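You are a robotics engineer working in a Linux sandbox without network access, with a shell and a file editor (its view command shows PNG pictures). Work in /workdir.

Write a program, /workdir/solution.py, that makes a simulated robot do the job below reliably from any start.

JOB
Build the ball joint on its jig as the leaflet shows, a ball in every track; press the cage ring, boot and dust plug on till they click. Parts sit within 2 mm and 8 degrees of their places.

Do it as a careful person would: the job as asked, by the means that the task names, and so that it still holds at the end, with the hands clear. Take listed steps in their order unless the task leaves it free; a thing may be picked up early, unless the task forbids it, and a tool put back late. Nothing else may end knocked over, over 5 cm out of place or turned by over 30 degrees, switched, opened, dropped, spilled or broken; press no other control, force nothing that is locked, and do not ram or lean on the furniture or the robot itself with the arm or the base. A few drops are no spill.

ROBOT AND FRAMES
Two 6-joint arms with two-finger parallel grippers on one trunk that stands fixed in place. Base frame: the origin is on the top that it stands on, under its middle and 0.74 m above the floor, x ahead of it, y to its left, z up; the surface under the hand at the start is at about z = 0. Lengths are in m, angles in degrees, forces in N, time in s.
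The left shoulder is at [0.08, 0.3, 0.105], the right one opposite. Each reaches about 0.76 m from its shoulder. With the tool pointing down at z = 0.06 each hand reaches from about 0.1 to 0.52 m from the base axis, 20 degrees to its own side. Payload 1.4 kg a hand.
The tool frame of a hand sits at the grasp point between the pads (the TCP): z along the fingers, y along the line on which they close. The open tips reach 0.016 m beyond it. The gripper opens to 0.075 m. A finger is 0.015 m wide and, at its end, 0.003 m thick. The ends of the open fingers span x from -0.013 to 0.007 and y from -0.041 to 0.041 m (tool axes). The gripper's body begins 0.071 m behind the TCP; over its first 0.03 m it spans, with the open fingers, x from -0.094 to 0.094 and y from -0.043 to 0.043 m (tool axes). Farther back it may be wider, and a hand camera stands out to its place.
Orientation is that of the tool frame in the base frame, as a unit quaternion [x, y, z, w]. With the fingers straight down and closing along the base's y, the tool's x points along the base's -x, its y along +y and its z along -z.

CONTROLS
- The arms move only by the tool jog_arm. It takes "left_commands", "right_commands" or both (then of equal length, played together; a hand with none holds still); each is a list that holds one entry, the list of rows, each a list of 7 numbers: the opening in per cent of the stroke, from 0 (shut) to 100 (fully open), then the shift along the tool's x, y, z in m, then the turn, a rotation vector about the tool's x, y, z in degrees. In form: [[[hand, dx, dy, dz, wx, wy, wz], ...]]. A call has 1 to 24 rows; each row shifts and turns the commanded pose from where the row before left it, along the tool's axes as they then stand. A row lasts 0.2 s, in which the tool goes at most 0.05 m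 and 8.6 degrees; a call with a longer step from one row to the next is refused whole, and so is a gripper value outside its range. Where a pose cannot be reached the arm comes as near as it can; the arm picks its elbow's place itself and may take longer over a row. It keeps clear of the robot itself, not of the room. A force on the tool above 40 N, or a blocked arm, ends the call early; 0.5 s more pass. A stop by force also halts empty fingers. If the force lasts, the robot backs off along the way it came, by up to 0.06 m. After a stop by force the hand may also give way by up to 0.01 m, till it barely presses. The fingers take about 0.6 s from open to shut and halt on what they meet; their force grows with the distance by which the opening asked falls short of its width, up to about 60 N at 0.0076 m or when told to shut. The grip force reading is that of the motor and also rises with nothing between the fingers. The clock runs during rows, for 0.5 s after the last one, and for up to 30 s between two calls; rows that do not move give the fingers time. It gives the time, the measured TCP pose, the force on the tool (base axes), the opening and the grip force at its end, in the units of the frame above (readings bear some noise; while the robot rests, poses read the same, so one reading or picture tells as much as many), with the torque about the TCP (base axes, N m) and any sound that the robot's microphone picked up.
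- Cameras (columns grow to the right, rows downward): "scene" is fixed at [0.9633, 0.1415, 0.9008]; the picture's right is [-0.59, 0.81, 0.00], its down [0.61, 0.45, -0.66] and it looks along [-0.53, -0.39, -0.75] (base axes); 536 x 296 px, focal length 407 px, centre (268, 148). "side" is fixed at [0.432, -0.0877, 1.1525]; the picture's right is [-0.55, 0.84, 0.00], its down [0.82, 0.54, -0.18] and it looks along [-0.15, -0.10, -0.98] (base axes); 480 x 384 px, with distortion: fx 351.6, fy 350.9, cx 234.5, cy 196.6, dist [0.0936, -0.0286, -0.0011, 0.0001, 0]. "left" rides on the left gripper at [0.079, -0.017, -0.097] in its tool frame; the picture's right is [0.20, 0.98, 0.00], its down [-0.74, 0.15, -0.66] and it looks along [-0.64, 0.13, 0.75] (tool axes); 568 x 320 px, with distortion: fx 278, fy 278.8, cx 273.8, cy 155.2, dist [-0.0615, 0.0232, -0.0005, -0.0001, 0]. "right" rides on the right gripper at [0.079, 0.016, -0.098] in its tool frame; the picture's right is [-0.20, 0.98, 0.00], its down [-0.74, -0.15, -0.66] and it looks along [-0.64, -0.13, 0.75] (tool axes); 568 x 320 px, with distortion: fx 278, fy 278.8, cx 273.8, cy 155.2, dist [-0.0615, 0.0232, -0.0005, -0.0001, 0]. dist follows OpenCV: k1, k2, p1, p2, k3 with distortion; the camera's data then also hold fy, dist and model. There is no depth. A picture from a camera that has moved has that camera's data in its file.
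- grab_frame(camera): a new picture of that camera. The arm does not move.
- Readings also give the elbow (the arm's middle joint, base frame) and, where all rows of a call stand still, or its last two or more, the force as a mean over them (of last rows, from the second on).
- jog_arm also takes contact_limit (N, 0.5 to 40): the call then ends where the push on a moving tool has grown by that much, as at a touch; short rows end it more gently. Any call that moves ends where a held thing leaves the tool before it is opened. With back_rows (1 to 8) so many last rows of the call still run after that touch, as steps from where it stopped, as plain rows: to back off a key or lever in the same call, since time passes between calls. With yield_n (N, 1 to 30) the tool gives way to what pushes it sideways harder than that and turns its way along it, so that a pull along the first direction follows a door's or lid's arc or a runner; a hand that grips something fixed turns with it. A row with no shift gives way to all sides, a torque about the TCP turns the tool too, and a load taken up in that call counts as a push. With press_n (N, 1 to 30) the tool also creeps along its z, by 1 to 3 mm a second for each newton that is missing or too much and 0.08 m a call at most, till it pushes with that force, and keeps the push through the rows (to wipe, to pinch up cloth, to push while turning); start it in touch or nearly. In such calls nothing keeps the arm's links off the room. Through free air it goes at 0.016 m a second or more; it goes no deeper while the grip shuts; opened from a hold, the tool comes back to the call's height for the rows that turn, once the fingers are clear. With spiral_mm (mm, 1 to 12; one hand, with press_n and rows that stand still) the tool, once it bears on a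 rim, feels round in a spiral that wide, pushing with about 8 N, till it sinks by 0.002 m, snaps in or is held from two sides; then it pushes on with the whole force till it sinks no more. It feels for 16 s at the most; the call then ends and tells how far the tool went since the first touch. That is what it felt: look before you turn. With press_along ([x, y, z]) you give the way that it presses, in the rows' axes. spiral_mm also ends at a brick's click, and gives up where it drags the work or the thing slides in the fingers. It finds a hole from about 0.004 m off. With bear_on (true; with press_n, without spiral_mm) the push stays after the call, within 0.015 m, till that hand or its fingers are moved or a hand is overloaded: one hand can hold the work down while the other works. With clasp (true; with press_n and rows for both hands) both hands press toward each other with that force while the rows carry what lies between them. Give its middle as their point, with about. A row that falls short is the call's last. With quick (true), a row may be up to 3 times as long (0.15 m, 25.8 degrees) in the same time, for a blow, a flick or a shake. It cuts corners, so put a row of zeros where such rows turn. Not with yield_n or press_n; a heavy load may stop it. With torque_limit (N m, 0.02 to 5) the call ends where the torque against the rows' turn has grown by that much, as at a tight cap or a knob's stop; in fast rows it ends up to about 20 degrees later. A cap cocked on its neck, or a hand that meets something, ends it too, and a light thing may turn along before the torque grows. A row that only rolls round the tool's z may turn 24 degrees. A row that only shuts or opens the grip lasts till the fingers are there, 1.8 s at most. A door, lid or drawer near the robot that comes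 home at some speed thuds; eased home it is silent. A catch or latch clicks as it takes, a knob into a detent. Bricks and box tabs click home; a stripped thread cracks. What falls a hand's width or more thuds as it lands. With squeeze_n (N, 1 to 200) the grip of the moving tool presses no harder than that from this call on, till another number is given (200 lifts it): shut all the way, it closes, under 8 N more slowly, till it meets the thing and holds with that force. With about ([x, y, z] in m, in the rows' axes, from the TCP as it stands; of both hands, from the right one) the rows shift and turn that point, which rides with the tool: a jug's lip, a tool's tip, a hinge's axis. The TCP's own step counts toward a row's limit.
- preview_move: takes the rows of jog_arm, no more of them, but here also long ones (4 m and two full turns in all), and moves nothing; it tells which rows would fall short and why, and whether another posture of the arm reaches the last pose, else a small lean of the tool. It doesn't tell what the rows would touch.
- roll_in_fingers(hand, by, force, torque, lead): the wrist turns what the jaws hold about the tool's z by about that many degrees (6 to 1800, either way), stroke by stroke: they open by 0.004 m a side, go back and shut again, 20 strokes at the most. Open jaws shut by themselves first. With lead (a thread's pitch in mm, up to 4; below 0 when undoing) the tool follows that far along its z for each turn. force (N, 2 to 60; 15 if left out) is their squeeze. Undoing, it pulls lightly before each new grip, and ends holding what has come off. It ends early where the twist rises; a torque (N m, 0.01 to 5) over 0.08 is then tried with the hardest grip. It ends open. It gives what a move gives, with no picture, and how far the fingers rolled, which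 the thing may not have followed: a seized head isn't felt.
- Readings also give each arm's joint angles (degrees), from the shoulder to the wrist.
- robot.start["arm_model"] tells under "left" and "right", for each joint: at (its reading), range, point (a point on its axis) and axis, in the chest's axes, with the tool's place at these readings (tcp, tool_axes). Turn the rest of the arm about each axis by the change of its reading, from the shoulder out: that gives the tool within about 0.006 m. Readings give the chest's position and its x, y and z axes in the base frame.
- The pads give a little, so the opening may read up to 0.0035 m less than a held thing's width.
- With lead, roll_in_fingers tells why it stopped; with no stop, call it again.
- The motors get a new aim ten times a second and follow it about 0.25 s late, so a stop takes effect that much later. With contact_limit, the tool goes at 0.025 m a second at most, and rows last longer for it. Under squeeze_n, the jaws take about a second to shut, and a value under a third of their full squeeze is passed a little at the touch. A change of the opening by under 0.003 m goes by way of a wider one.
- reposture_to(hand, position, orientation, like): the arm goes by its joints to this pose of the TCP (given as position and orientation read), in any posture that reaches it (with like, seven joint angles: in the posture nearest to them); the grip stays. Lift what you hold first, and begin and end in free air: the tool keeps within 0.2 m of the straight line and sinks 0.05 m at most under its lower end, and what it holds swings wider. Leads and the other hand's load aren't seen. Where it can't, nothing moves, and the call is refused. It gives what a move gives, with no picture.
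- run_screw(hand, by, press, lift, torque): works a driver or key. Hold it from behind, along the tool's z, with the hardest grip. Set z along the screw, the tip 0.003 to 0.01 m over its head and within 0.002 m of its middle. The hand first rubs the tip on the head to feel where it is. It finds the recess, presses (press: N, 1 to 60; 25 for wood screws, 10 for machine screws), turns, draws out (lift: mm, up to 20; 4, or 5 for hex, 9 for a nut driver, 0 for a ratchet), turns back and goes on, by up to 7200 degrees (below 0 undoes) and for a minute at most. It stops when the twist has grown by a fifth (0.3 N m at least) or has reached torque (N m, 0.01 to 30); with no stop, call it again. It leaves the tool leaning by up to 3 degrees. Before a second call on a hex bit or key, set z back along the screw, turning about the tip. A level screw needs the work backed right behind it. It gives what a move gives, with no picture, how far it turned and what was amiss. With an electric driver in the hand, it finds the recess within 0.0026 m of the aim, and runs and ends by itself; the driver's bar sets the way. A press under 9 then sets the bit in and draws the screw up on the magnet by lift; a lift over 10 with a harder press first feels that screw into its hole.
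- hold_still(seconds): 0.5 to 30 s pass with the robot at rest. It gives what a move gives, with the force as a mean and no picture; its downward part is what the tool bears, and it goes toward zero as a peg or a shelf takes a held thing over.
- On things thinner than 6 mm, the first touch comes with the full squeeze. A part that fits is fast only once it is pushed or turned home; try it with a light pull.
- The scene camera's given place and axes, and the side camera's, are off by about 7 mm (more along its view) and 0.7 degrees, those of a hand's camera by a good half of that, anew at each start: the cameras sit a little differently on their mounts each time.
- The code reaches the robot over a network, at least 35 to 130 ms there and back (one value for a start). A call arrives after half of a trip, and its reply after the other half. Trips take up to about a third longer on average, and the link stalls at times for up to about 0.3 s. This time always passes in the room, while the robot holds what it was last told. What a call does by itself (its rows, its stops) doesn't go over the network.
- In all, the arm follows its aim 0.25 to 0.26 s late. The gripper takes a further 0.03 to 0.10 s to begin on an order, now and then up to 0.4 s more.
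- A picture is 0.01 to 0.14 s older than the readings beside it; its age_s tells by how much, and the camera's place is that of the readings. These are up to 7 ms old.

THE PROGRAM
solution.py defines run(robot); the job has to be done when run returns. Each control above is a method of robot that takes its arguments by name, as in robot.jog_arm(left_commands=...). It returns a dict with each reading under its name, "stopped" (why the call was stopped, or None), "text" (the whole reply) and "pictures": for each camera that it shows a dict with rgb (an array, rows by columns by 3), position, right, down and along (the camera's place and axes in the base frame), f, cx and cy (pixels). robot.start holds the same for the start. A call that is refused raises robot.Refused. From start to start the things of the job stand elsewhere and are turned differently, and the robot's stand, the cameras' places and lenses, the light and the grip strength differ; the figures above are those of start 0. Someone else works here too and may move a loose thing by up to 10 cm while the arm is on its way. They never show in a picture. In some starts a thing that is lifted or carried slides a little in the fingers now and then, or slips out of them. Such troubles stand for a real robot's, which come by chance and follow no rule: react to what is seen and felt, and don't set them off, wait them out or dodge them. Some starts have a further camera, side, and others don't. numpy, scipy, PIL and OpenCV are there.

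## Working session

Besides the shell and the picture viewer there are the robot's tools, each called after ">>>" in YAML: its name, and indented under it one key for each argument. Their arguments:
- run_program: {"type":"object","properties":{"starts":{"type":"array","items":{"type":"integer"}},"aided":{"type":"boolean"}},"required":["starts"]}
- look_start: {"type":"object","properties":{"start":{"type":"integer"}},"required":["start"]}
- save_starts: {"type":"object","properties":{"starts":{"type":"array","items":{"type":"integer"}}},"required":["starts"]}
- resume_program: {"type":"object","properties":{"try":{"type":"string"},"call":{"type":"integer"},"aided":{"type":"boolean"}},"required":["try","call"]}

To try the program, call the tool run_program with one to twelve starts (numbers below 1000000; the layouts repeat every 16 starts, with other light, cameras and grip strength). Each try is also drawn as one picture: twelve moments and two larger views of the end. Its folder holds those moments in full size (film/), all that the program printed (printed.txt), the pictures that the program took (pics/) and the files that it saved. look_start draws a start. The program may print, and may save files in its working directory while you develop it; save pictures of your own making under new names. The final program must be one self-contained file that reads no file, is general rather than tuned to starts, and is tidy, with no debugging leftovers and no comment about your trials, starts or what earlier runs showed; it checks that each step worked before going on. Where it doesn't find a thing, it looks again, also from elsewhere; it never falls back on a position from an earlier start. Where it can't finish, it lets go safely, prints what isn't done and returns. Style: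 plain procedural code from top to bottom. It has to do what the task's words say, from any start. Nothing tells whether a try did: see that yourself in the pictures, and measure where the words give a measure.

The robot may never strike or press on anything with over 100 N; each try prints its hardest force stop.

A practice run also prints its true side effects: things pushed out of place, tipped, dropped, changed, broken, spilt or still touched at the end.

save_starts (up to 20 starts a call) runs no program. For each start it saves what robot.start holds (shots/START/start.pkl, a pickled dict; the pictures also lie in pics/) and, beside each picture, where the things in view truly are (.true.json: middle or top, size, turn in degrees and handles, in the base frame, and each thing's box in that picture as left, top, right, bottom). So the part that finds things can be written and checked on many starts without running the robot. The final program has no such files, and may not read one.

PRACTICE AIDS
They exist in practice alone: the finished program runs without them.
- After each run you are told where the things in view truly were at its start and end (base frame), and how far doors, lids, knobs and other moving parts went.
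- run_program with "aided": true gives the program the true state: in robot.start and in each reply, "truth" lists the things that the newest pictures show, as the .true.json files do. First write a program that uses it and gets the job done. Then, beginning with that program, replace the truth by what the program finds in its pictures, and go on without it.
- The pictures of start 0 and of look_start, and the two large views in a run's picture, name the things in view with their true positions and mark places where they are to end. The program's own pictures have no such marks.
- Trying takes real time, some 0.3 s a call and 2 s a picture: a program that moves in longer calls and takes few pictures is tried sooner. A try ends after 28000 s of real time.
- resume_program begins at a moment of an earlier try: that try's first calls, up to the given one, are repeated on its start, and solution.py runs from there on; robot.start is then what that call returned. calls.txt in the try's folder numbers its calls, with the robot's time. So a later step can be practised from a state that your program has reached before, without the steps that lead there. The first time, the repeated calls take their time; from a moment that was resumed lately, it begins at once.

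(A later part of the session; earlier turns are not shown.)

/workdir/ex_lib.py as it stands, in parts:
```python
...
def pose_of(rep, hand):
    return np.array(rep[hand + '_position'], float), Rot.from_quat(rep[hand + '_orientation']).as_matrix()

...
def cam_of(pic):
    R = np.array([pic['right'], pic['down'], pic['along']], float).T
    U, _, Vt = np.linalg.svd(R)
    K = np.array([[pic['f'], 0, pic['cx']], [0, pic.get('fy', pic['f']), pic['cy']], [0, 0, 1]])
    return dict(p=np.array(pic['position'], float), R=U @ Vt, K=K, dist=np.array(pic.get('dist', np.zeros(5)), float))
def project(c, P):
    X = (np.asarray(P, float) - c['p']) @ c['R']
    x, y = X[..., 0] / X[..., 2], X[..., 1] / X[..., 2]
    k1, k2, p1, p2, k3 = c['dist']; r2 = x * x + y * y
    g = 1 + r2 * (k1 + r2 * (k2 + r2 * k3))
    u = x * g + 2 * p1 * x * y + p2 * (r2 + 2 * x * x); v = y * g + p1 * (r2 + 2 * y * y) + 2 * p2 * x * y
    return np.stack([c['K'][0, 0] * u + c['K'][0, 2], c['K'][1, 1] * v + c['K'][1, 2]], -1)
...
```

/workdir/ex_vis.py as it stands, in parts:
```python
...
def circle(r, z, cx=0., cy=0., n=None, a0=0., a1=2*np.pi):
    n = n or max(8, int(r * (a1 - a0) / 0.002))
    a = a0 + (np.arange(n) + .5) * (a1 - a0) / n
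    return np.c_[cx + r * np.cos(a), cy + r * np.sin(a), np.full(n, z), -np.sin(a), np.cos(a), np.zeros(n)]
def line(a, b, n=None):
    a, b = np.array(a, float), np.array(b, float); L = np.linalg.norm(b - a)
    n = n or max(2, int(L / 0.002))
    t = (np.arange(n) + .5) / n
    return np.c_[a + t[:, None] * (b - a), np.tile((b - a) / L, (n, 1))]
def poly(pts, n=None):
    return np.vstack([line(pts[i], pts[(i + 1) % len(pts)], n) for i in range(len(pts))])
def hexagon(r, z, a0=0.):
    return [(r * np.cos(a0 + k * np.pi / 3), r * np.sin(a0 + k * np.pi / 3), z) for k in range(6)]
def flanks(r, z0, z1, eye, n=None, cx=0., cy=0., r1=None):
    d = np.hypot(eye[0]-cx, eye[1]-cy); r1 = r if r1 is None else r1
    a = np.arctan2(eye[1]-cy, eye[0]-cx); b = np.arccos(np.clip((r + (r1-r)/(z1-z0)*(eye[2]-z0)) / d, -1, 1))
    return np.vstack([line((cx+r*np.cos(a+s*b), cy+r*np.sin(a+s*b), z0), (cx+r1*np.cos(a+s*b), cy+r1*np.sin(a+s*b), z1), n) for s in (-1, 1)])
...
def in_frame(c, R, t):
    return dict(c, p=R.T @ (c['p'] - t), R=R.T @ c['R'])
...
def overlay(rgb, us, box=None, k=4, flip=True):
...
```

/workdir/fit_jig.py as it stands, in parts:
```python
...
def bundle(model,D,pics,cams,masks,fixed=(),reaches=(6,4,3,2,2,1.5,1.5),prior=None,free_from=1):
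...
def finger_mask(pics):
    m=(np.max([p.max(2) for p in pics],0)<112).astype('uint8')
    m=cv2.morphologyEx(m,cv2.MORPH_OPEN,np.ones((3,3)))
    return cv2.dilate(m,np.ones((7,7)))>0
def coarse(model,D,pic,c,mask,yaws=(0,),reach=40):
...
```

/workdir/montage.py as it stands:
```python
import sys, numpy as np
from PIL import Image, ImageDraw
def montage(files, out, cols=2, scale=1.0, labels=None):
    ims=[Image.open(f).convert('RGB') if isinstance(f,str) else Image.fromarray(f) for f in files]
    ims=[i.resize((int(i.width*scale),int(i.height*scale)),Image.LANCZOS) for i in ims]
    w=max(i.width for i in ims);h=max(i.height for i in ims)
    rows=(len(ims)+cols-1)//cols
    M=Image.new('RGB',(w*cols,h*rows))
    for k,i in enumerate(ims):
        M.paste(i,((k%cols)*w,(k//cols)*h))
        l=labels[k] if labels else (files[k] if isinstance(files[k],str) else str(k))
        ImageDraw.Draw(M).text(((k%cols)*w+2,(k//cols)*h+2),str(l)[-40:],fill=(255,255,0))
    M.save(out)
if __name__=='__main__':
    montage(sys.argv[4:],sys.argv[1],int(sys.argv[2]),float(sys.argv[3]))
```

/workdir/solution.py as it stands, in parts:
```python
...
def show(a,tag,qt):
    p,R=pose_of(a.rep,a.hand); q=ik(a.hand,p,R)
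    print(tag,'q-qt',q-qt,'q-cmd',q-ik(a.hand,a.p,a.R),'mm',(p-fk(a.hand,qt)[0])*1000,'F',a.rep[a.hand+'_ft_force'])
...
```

View /workdir/tmp/m1.png

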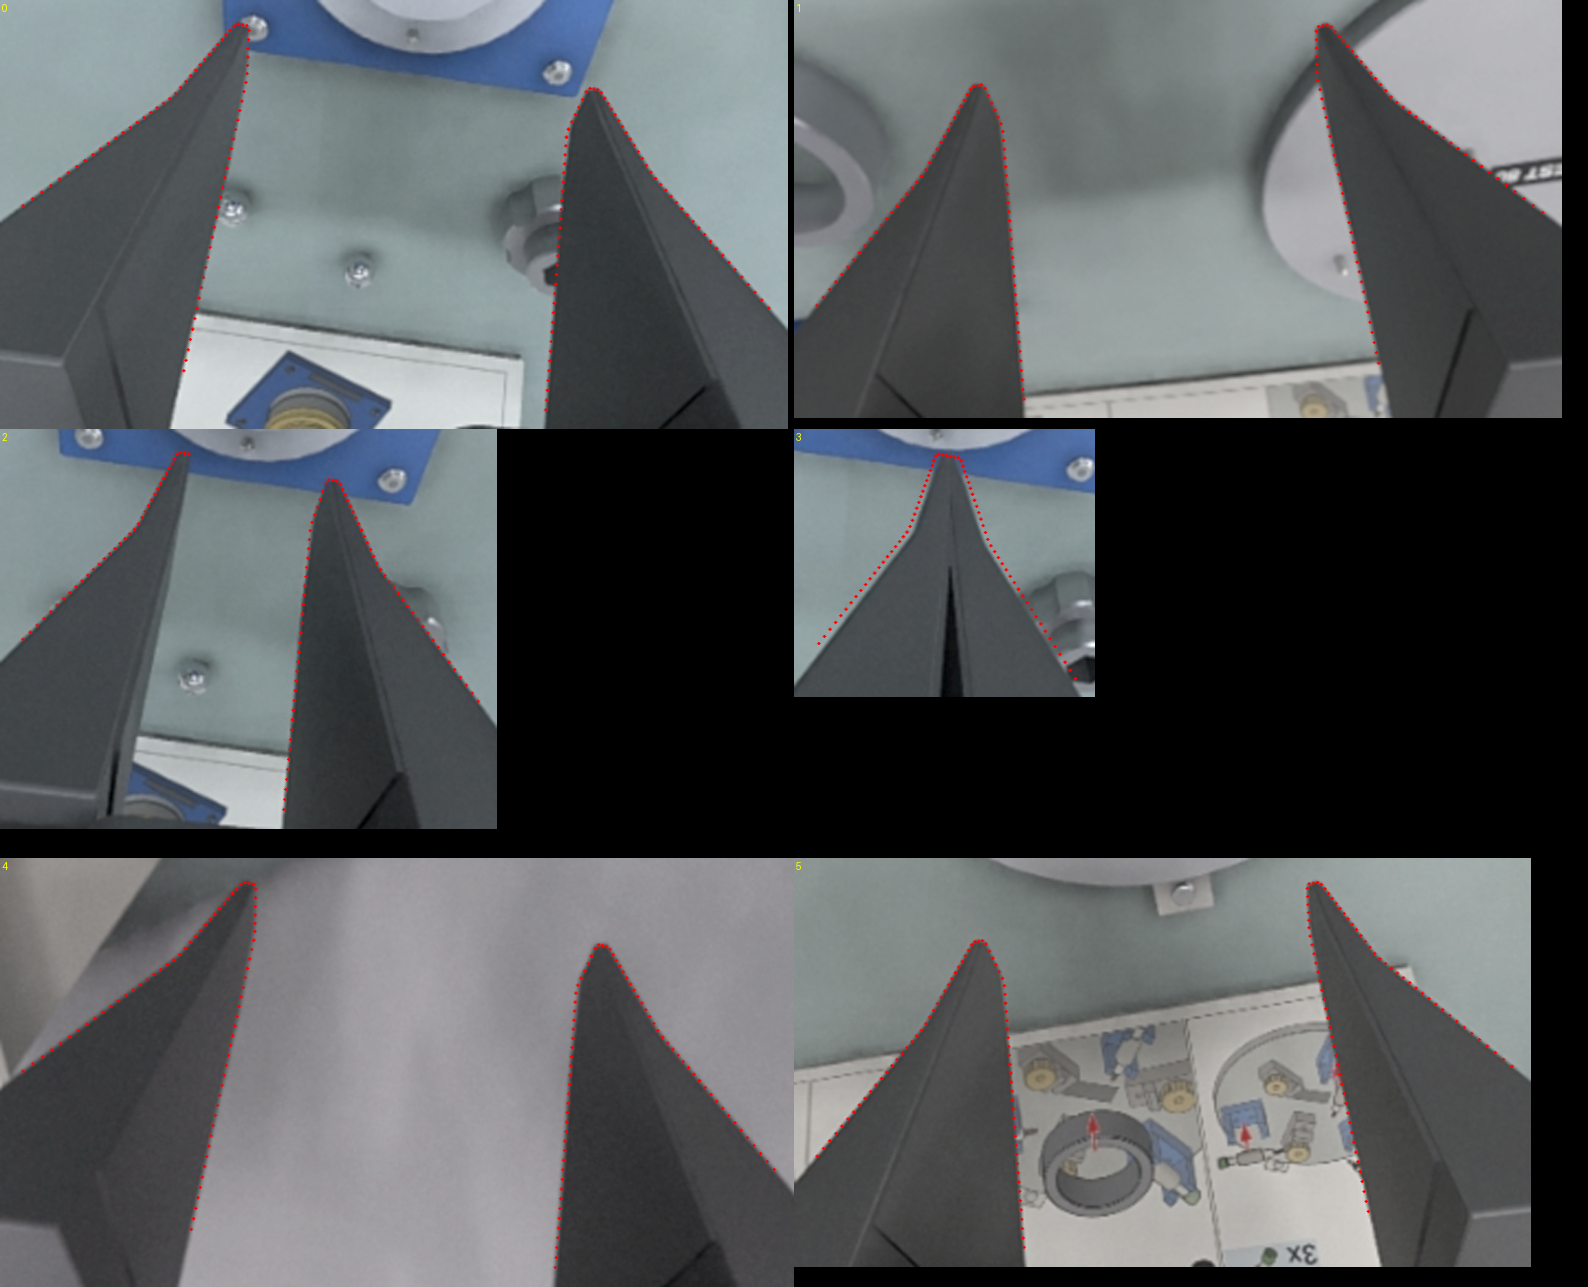

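```bash
cd /workdir
cat > fit_parts.py <<'E'
from fit_jig2 import *
def G(d): return type('o',(),{k:v/1000 for k,v in d.items()})
def six(E):
    return np.vstack([np.c_[E[:,:3]@rz(k*np.pi/3).T,E[:,3:]@rz(k*np.pi/3).T] for k in range(6)])
def fold(x,y):
    r=np.hypot(x,y);a=np.abs((np.arctan2(y,x)+np.pi/6)%(np.pi/3)-np.pi/6);return r,r*np.cos(a),r*np.sin(a)
c30,s30=np.cos(np.pi/6),.5
def scallop(R,rp,rt,z,outside,n=8):
    h=np.arccos((R*R+rp*rp-rt*rt)/(2*R*rp)); b=np.arccos((R*R-rp*rp-rt*rt)/(2*rt*rp))
    a0,a1=(np.pi/6-b,np.pi/6+b) if outside else (np.pi/6+b,np.pi/6+2*np.pi-b)
    return np.vstack([circle(R,z,n=n,a0=-np.pi/6+h,a1=np.pi/6-h),circle(rt,z,rp*c30,rp*s30,n=n,a0=a0,a1=a1)]),np.pi/6-h
O0=dict(R=40,h=26,rb=29.3,rp=26,rt=7.9,rh=34.5,hr=2.3)
def outer(d,eye):
    g=G(d);S,a=scallop(g.rb,g.rp,g.rt,g.h,1);S0,_=scallop(g.rb,g.rp,g.rt,0,1)
    E=[circle(g.R,g.h-.0004,n=90),circle(g.R,0,n=90),flanks(g.R,0,g.h,eye,8),six(np.vstack([S,S0,circle(g.hr,g.h,g.rh,0,n=8)]+[line((g.rb*np.cos(a),s*g.rb*np.sin(a),0),(g.rb*np.cos(a),s*g.rb*np.sin(a),g.h),6) for s in(-1,1)]))]
    def inside(x,y,z,e=.0002):
        r,u,v=fold(x,y);return (z<g.h-.0005)&(r<g.R-e)&(r>g.rb+e)&(np.hypot(u-g.rp*c30,v-g.rp*s30)>g.rt+e)
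    return np.vstack(E),inside
I0=dict(R=23,h=20,rp=26,rt=7.9,rh=15,H=34,rx=9.8,c=1)
def inner(d,eye):
    g=G(d);S,a=scallop(g.R,g.rp,g.rt,g.h,0);S0,_=scallop(g.R,g.rp,g.rt,0,0)
    E=[circle(g.rh,g.H-g.c,n=40),circle(g.rh-g.c,g.H,n=40),circle(g.rh,g.h,n=40),flanks(g.rh,g.h,g.H-g.c,eye,6),poly(hexagon(g.rx,g.H),6),six(np.vstack([S,S0]+[line((g.R*np.cos(a),s*g.R*np.sin(a),0),(g.R*np.cos(a),s*g.R*np.sin(a),g.h),6) for s in(-1,1)]))]
    def inside(x,y,z,e=.0002):
        r,u,v=fold(x,y);return ((z<g.h-e)&(r<g.R-e)&(np.hypot(u-g.rp*c30,v-g.rp*s30)>g.rt+e))|((r<g.rh-e)&(z<g.H-g.c-e))
    return np.vstack(E),inside
C0=dict(R=28,r=23.6,t=2.5,wo=6.5,wi=4,h=13,H=18.5,wt=1.2,ro=27,ri=24.5)
def cage(d,eye):
    g=G(d);P=lambda r,w,z:(np.sqrt(r*r-w*w),w,z);ao=np.arcsin(g.wo/g.R);ai=np.arcsin(g.wi/g.r)
    E=[circle(g.R,g.t,n=6,a0=ao,a1=np.pi/3-ao),circle(g.r,g.t,n=6,a0=ai,a1=np.pi/3-ai),line(P(g.ro,-g.wt,g.H),P(g.ro,g.wt,g.H),2),line(P(g.ri,-g.wt,g.H),P(g.ri,g.wt,g.H),2)]
    for s in(-1,1):
        E+=[line(P(g.R,s*g.wo,g.t),P(g.R,s*g.wo,g.h),5),line(P(g.r,s*g.wi,g.t),P(g.r,s*g.wi,g.h),5),line(P(g.R,s*g.wo,g.h),P(g.ro,s*g.wt,g.H),3),line(P(g.r,s*g.wi,g.h),P(g.ri,s*g.wt,g.H),3),line(P(g.r,s*g.wi,g.h),P(g.R,s*g.wo,g.h),2)]
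    def inside(x,y,z,e=.0002):
        r,u,v=fold(x,y);w=np.interp(r,[g.r,g.R],[g.wi,g.wo]);k=np.clip((z-g.h)/(g.H-g.h),0,1)
        return (r<g.R+(g.ro-g.R)*k-e)&(r>g.r+(g.ri-g.r)*k+e)&((z<g.t-e)|((v<w+(g.wt-w)*k-e)&(z<g.H-e)))
    return np.vstack([six(np.vstack(E)),circle(g.R,0,n=60),circle(g.r,0,n=60)]),inside
def lathe(prof,eye,fl=(),n=50):
    E=[circle(r,z,n=n) for r,z in prof]+[flanks(prof[i][0],prof[i][1],prof[i+1][1],eye,6,r1=prof[i+1][0]) for i in fl]
    return np.vstack(E)
R0=dict(R=28,r=24,h=12)
def ring(d,eye):
    g=G(d);e=.0002
    return lathe([(g.R,0),(g.R,g.h),(g.r,g.h),(g.r,0)],eye,(0,),60),lambda x,y,z:(np.hypot(x,y)<g.R-e)&(np.hypot(x,y)>g.r+e)&(z<g.h-e)
P0=dict(rs=10,zf=12,R=15,zf1=15,rk=8,H=29)
def plug(d,eye):
    g=G(d);e=.0002
    return lathe([(g.rs,0),(g.rs,g.zf),(g.R,g.zf),(g.R,g.zf1),(g.rk,g.zf1),(g.rk,g.H)],eye,(0,4),30),lambda x,y,z:np.hypot(x,y)<np.where(z<g.zf+e,g.rs,np.where(z<g.zf1-e,g.R,np.where(z<g.H-e,g.rk,0)))-e
def calibrated(l,hand='left'):
    c=cam_of(l['pic']);p,R=pose_of(l['rep'],hand);Rm=Rot.from_rotvec([-34.35,-27.97,74.69],degrees=True).as_matrix()
    q=ik(hand,p,c['R']@Rm.T);p,R=fk(hand,q+[-0.64,-0.25,-0.5,0.92,-1.07,-3.53])
    return dict(c,p=p+R@np.array([.0766,-.0158,-.0971])-[0,0,.0034],R=R@Rm@Rot.from_rotvec([-.32,-.14,-.09],degrees=True).as_matrix())
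if __name__=='__main__':
    L=pickle.load(open('runs/005_start7/log.pkl','rb'));mask=finger_mask([l['pic']['rgb'] for l in L]);ims=[]
    for name,model,D,xy,yaws,fx,idx in [('outer',outer,O0,(.258,.452),range(0,60,3),('R','h'),(14,15,16,0)),('inner',inner,I0,(.404,.344),range(0,60,3),('H','R'),(20,21,22,7)),('cage',cage,C0,(.38,.516),range(0,60,3),('R','H'),(17,18,19)),('ring',ring,R0,(.13,.103),(0,),('R',),(24,25,26)),('plug',plug,P0,(.165,.242),(0,),('R','H'),(3,4,5,8,27))]:
        pics=[L[i]['pic']['rgb'] for i in idx]
        cs=[coarse(model,D,L[i]['pic']['rgb'],in_frame(calibrated(L[i]),np.eye(3),np.array([*xy,0])),mask,yaws,20) for i in idx]
        print(name,[(round(float(c[0]),2),c[2]) for c in cs])
        import io,contextlib;b=io.StringIO()
        with contextlib.redirect_stdout(b): D,cams,show=bundle(model,D,pics,[c[1] for c in cs],[mask]*len(pics),fixed=fx,reaches=(4,4,3,3,3,2,2,2,1.5,1.5))
        print(*b.getvalue().splitlines()[-2:]);print('  moved',[(np.linalg.norm(c['p'])/np.linalg.norm(c0[1]['p'])).round(3) for c,c0 in zip(cams,cs)])
        for k in (0,2):
            o=overlay(pics[k],[show[k][0]],k=5);ims.append(cv2.resize(o,None,fx=380/o.shape[1],fy=380/o.shape[1],interpolation=cv2.INTER_AREA))
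    montage(ims,'tmp/m1.png',4)
E
python3 fit_parts.py
```

```text
outer [(0.51, 24), (0.43, 24), (0.44, 24), (0.5, 24)]
9 med abs 0.254 {'R': 40.0, 'h': 26.0, 'rb': 29.21, 'rp': 27.68, 'rt': 7.86, 'rh': 34.59, 'hr': 1.89}
  moved [np.float64(1.006), np.float64(1.007), np.float64(1.021), np.float64(1.013)]
inner [(0.39, 24), (0.48, 30), (0.4, 27), (0.41, 30)]
9 med abs 0.177 {'R': 23.0, 'h': 19.88, 'rp': 29.17, 'rt': 8.59, 'rh': 15.64, 'H': 34.0, 'rx': 9.58, 'c': 1.17}
  moved [np.float64(1.023), np.float64(1.024), np.float64(1.027), np.float64(1.014)]
cage [(0.52, 21), (0.35, 21), (0.55, 21)]
9 med abs 0.226 {'R': 28.0, 'r': 23.85, 't': 2.7, 'wo': 5.99, 'wi': 3.9, 'h': 14.25, 'H': 18.5, 'wt': 1.01, 'ro': 28.2, 'ri': 24.77}
  moved [np.float64(0.997), np.float64(0.989), np.float64(1.014)]
ring [(0.79, 0), (0.9, 0), (0.73, 0)]
9 med abs 0.231 {'R': 28.0, 'r': 24.15, 'h': 9.99}
  moved [np.float64(0.992), np.float64(0.998), np.float64(0.986)]
plug [(0.71, 0), (0.7, 0), (0.74, 0), (0.69, 0), (0.73, 0)]
9 med abs 0.263 {'rs': 9.85, 'zf': 12.83, 'R': 15.0, 'zf1': 13.14, 'rk': 7.6, 'H': 29.0}
  moved [np.float64(1.024), np.float64(1.01), np.float64(1.005), np.float64(1.024), np.float64(1.007)]
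```

View /workdir/tmp/m1.png

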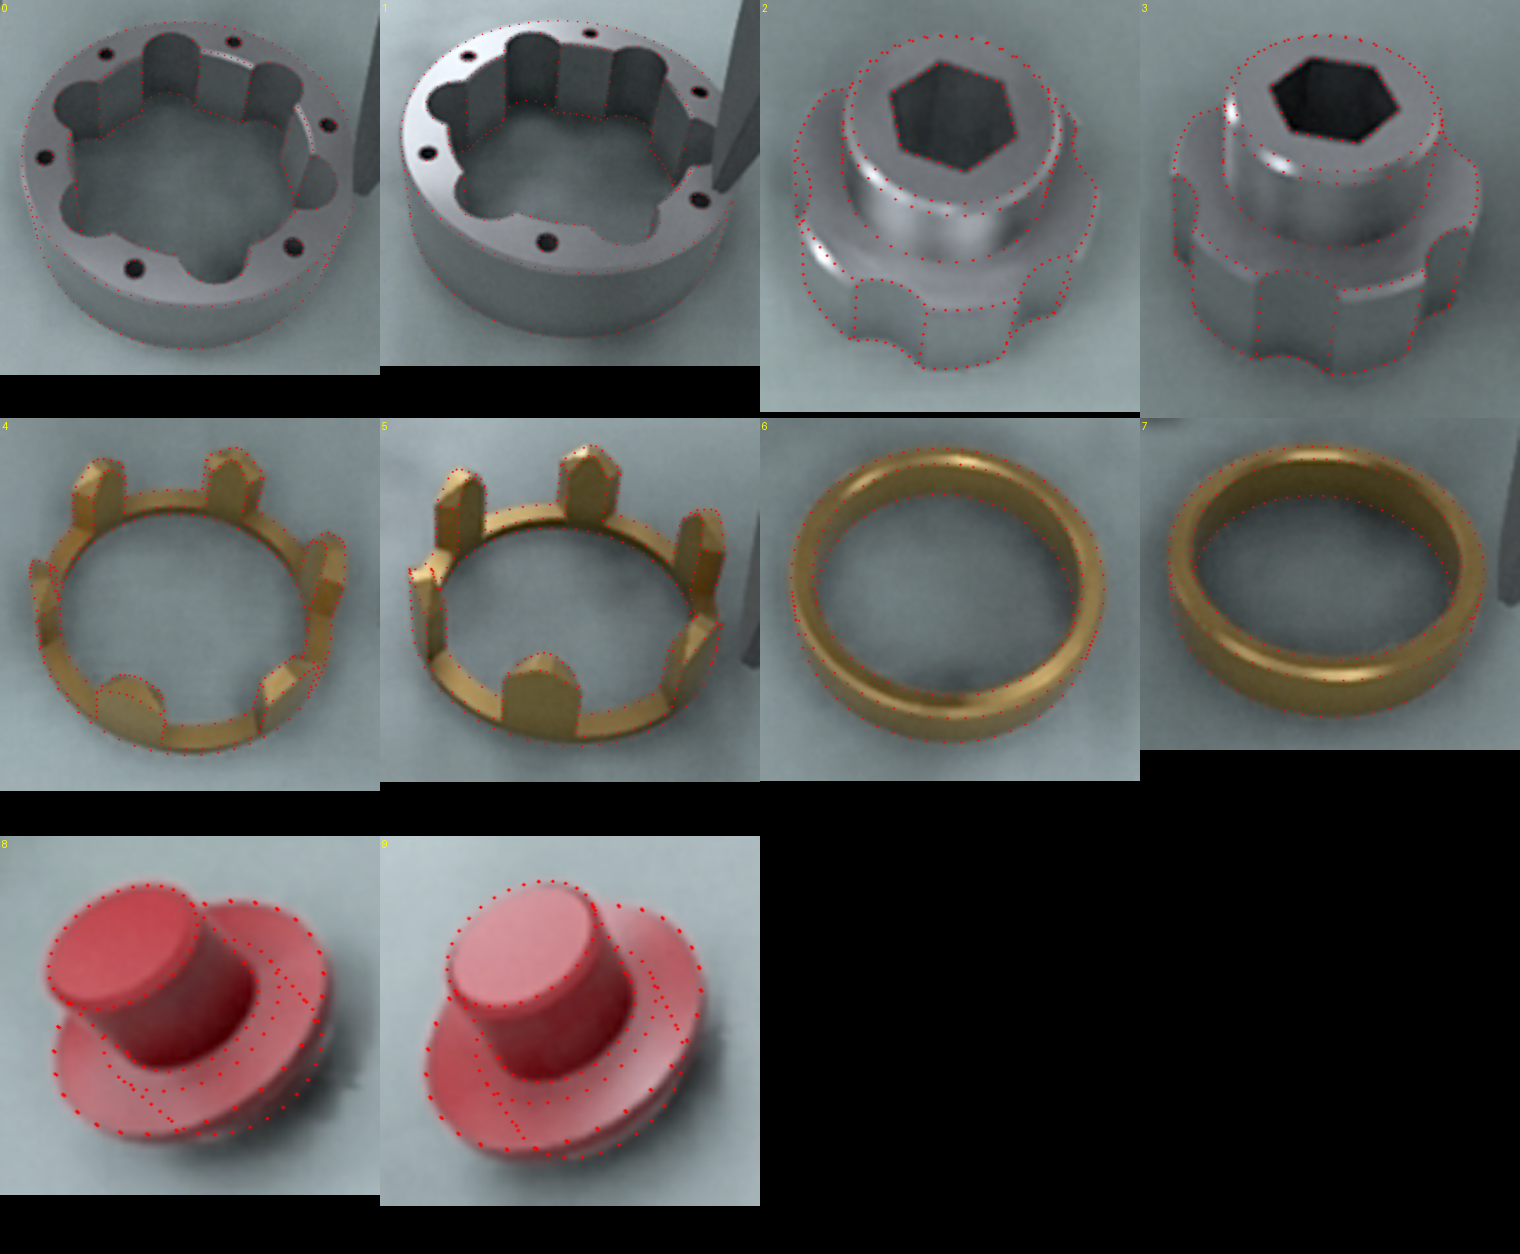

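```bash
cd /workdir
mkdir -p src; cat > src/p1_head.py <<'E'
"""Build the ball joint on its jig: outer race, ball cage, inner race, six balls, cage ring, boot, dust plug.

The hand cameras find each part by fitting its known edges to a picture. The jig serves as the
target against which the arms' readings are corrected. Lengths are in m, angles in radians unless
a name says otherwise, and poses are 4 x 4 matrices.
"""
import cv2
import numpy as np
from scipy import ndimage
from scipy.spatial.transform import Rotation

MM = 0.001
DEG = np.pi / 180
SIXTH = np.pi / 3
SIDE = {"left": 1.0, "right": -1.0}


class Trouble(Exception):
    """A step did not work out; the message says which."""


# ---------------------------------------------------------------- poses

def turn(axis, angle):
    """Pose, or stack of poses, turned about the x, y or z axis."""
    angle = np.asarray(angle, float)
    i, j = {"x": (1, 2), "y": (2, 0), "z": (0, 1)}[axis]
    pose = np.tile(np.eye(4), angle.shape + (1, 1))
    pose[..., i, i] = pose[..., j, j] = np.cos(angle)
    pose[..., j, i] = np.sin(angle)
    pose[..., i, j] = -np.sin(angle)
    return pose


def shift(x=0.0, y=0.0, z=0.0):
    pose = np.eye(4)
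    pose[:3, 3] = x, y, z
    return pose


def step_to_pose(step):
    """Pose from a shift and a rotation vector."""
    pose = shift(*step[:3])
    pose[:3, :3] = Rotation.from_rotvec(step[3:]).as_matrix()
    return pose


def pose_to_step(pose):
    return np.r_[pose[:3, 3], Rotation.from_matrix(pose[:3, :3]).as_rotvec()]


def inverse(pose):
    return np.linalg.inv(pose)


def apply(pose, points):
    return np.asarray(points) @ pose[:3, :3].T + pose[:3, 3]


def wrap(angle, period=2 * np.pi):
    return (angle + period / 2) % period - period / 2


def yaw_of(pose):
    return np.arctan2(pose[1, 0], pose[0, 0])


def tilt_of(pose):
    return np.arccos(np.clip(pose[2, 2], -1, 1))


def upright(pose, z=None):
    """The same place and heading without any tilt."""
    return shift(pose[0, 3], pose[1, 3], pose[2, 3] if z is None else z) @ turn("z", yaw_of(pose))


def pointing(heading, pitch=0.0):
    """Tool orientation: fingers down, camera facing the heading, the tips lifted forward by the pitch."""
    return turn("z", heading) @ turn("y", np.pi - pitch)


def spread(shift_mm, turn_deg):
    """Covariance of a pose from its standard deviations along and about the three axes."""
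    return np.diag(np.r_[np.broadcast_to(shift_mm, 3) * MM, np.broadcast_to(turn_deg, 3) * DEG] ** 2)


E
cat > src/p2_kin.py <<'E'
# ---------------------------------------------------------------- the arms' geometry

UPPER_ARM, FOREARM, WRIST, TOOL = 0.264, (0.245, 0.06), 0.074, (0.044, 0.1662)
JOINT_RANGE = np.array([[-148, 173], [-88, 118], [2, 175], [-88, 88], [2, 178], [-118, 118]]) * DEG
STROKE = 0.075
TIP = 0.016


def shoulder(hand):
    return np.array([0.06, 0.3 * SIDE[hand], 0.105])


def link_poses(hand, joints):
    """Poses of upper arm, forearm, wrist and tool for one set of joint angles or a stack of them."""
    side, q = SIDE[hand], np.moveaxis(np.asarray(joints), -1, 0)
    upper = shift(*shoulder(hand)) @ turn("z", -side * q[0]) @ shift(0.02) @ turn("y", q[1])
    fore = upper @ shift(z=UPPER_ARM) @ turn("y", q[2] - np.pi / 2)
    wrist = fore @ shift(FOREARM[0], 0, FOREARM[1]) @ turn("y", q[3] - np.pi / 2) @ shift(z=-WRIST)
    tool = wrist @ turn("x", side * (q[4] - np.pi / 2)) @ turn("z", side * q[5]) @ turn("y", np.pi)
    return upper, fore, wrist, tool @ shift(TOOL[0], 0, TOOL[1])


def tool_pose(hand, joints):
    return link_poses(hand, joints)[3]


def joints_for(hand, pose):
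    """Joint angles for a tool pose or a stack of them; NaN where it is too far away."""
    side = SIDE[hand]
    wrist = (pose @ shift(-TOOL[0], 0, -TOOL[1]))[..., :3, 3] - shoulder(hand)
    heading = np.arctan2(wrist[..., 1], wrist[..., 0])
    local = turn("z", -heading) @ pose @ turn("y", np.pi)
    lean = np.arctan2(local[..., 0, 2], local[..., 2, 2])
    out = np.hypot(wrist[..., 0], wrist[..., 1]) - 0.02 + WRIST * np.sin(lean)
    up = wrist[..., 2] + WRIST * np.cos(lean)
    fore = np.hypot(*FOREARM)
    cos = (out ** 2 + up ** 2 - UPPER_ARM ** 2 - fore ** 2) / (2 * UPPER_ARM * fore)
    bend = np.arccos(np.where(abs(cos) <= 1, cos, np.nan))
    lift = np.arctan2(out, up) - np.arctan2(fore * np.sin(bend), UPPER_ARM + fore * cos)
    elbow = bend + np.arctan2(FOREARM[1], FOREARM[0])
    sway = np.pi / 2 - side * np.arcsin(np.clip(local[..., 1, 2], -1, 1))
    roll = side * np.arctan2(local[..., 1, 0], local[..., 1, 1])
    return np.stack([-side * heading, lift, elbow, np.pi + lean - lift - elbow, sway, roll], -1)


def joint_room(joints):
    """Angle left to the nearest joint end, a nearly straight elbow counting as one; below 0 if out of reach."""
    room = np.minimum(joints - JOINT_RANGE[:, 0], JOINT_RANGE[:, 1] - joints).min(-1)
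    return np.nan_to_num(np.minimum(room, joints[..., 2] - 24 * DEG), nan=-1.0)


def beads(start, end, count):
    """Spheres (x, y, z, radius in mm) in a row."""
    return np.linspace(start, end, count) * MM


def link_spheres(hand, opening):
    """Spheres that enclose upper arm, forearm, wrist and tool, each in its own frame."""
    tool = [beads((-44, 0, -170, 38), (-44, 0, -110, 38), 3), beads((20, 0, -135, 14), (60, 0, -112, 14), 3),
            beads((86, -17 * SIDE[hand], -104, 21), (86, -17 * SIDE[hand], -104, 21), 1)]
    for side in (-1, 1):
        y = side * opening / MM / 2
        tool += [beads((-78, side * 28, -86, 20), (-10, side * 28, -86, 20), 3),
                 beads((3, y + side * 1.3, 13, 3), (2, y + side * 3.7, -10, 4), 4),
                 beads((-4.5, y + side * 1.3, 13, 3), (-22, y + side * 3.7, -10, 4), 4),
                 beads((-1, y + side * 7, -24, 8), (-6, y + side * 13, -54, 14), 3),
                 beads((-28, y + side * 7, -24, 8), (-60, y + side * 10, -62, 14), 3)]
    return [beads((0, 0, 60, 40), (0, 0, 264, 42), 6),
            np.vstack([beads((10, 0, 25, 42), (50, 0, 60, 42), 2), beads((95, 0, 60, 36), (245, 0, 60, 40), 5)]),
            beads((45, 0, 45, 34), (65, 0, 0, 38), 2), np.vstack(tool)]


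def arm_spheres(hand, joints, opening, load=None):
    """Middles (postures, spheres, 3) and radii of the spheres of an arm and its load, and each one's link."""
    local = link_spheres(hand, opening)
    if load is not None:
        local[3] = np.vstack([local[3], load])
    poses = link_poses(hand, np.atleast_2d(joints))
    middles = [(pose[:, :3, :3] @ part[:, :3].T + pose[:, :3, 3:]).transpose(0, 2, 1) for pose, part in zip(poses, local)]
    return np.concatenate(middles, 1), np.vstack(local)[:, 3], np.repeat(range(4), [len(part) for part in local])


E
cat > build.sh <<'E'
#!/bin/bash
cd /workdir; cat src/p[0-9]*.py | sed -e :a -e '/^\n*$/{$d;N;ba' -e '}' > main.py; python3 -c "import ast;ast.parse(open('/workdir/main.py').read())"
E
chmod +x build.sh; ./build.sh; python3 - <<'E'
import main as m, ex_lib as x, pickle, numpy as np, cv2
from montage import montage
ims=[]
for i,cn,box in ((1,'scene',(130,0,410,230)),(3,'scene',(190,0,470,230)),(4,'side',(20,10,340,240)),(7,'side',(170,70,460,300))):
    s=pickle.load(open(f'shots/{i}/start.pkl','rb'));pic=s['pictures'][cn];c=x.cam_of(pic);k=2.6
    im=cv2.resize((255*(pic['rgb']/255)**.6).astype('uint8'),None,fx=k,fy=k,interpolation=cv2.INTER_CUBIC)
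    for h in m.SIDE:
        q=np.radians(np.delete(s[h+'_joint angles'],2))
        assert np.allclose(m.joints_for(h,m.tool_pose(h,q)),q) and np.allclose(m.tool_pose(h,q)[:3,3],s[h+'_position'],atol=2e-3)
        C,r,_=m.arm_spheres(h,q,0.075);C=np.vstack([C[0],[[0,0,z] for z in(0,.04,.1,.2,.3,.4)],[m.shoulder(h)*[1,1,z] for z in (0,.4,1)]]);r=np.r_[r,.05,.04,.025,.025,.025,.025,.045,.045,.045]
        for p,rr in zip(C,r):
            u=(x.project(c,p)+.5)*k;d=(p-c['p'])@c['R'][:,2];cv2.circle(im,tuple(u.astype(int).tolist()),int(rr/d*pic['f']*k),(255,0,0),1)
    ims.append(im[int(box[1]*k):int(box[3]*k),int(box[0]*k):int(box[2]*k)])
montage(ims,'tmp/m1.png',2)
E
```

```text
(no output)
```

View /workdir/tmp/m1.png

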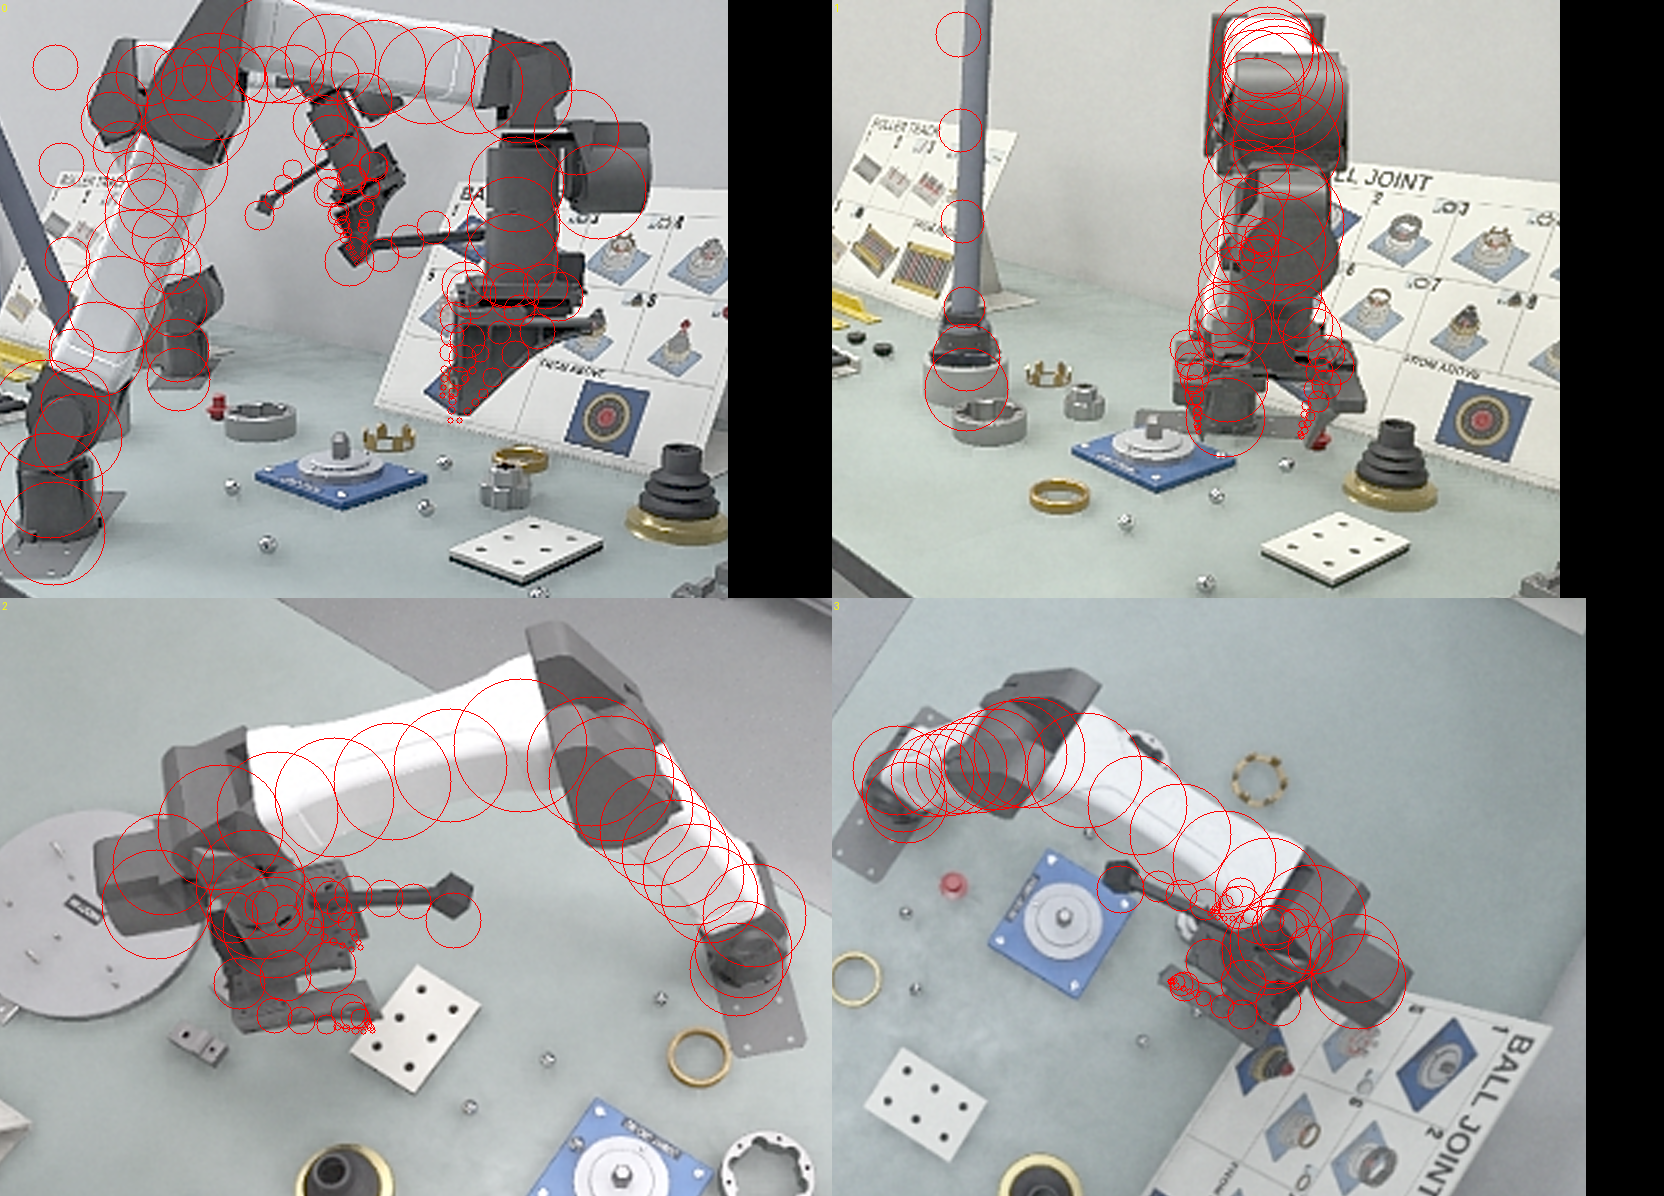

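```bash
cd /workdir; ls . src
python3 - <<'E'
import pickle,numpy as np,cv2
from fit_parts import *
L=pickle.load(open('runs/005_start7/log.pkl','rb'))
ims=[]
def planecut(i,xy,half,z0,z1,k=5):
    c=calibrated(L[i]);d=np.array(xy)-c['p'][:2];d/=np.linalg.norm(d);t=np.array([d[1],-d[0]])
    a,z=np.meshgrid(np.arange(-half,half,1/k)/1000,np.arange(z1,z0,-1/k)/1000)
    P=np.dstack([xy[0]+a*t[0],xy[1]+a*t[1],z]);u=project(c,P).astype('float32')
    im=(255*(cv2.remap(L[i]['pic']['rgb'],u[...,0],u[...,1],cv2.INTER_CUBIC)/255)**.5).astype('uint8')
    for v in range(-half,half,10): im[::4,int((v+half)*k)]=(255,0,0)
    for v in range(z1,z0,-10): im[int((z1-v)*k),::4]=(255,0,0)
    print(i,'elev',np.degrees(np.arctan2(c['p'][2]-.035,np.linalg.norm(np.array(xy)-c['p'][:2]))))
    return im
montage([planecut(i,(.411,.018),60,-30,90,4) for i in (23,6,7)],'tmp/m1.png',3)
E
```

```text
.:
__pycache__
build.sh
ex_lib.py
ex_vis.py
fit_arm.py
fit_fing.py
fit_fing0.py
fit_jig.py
fit_jig2.py
fit_parts.py
kin0.py
main.py
montage.py
pics
runs
shots
solution.py
src
start0
tmp

src:
p1_head.py
p2_kin.py
23 elev 44.468599501583206
6 elev 19.871380827867988
7 elev 21.122242525128517
```

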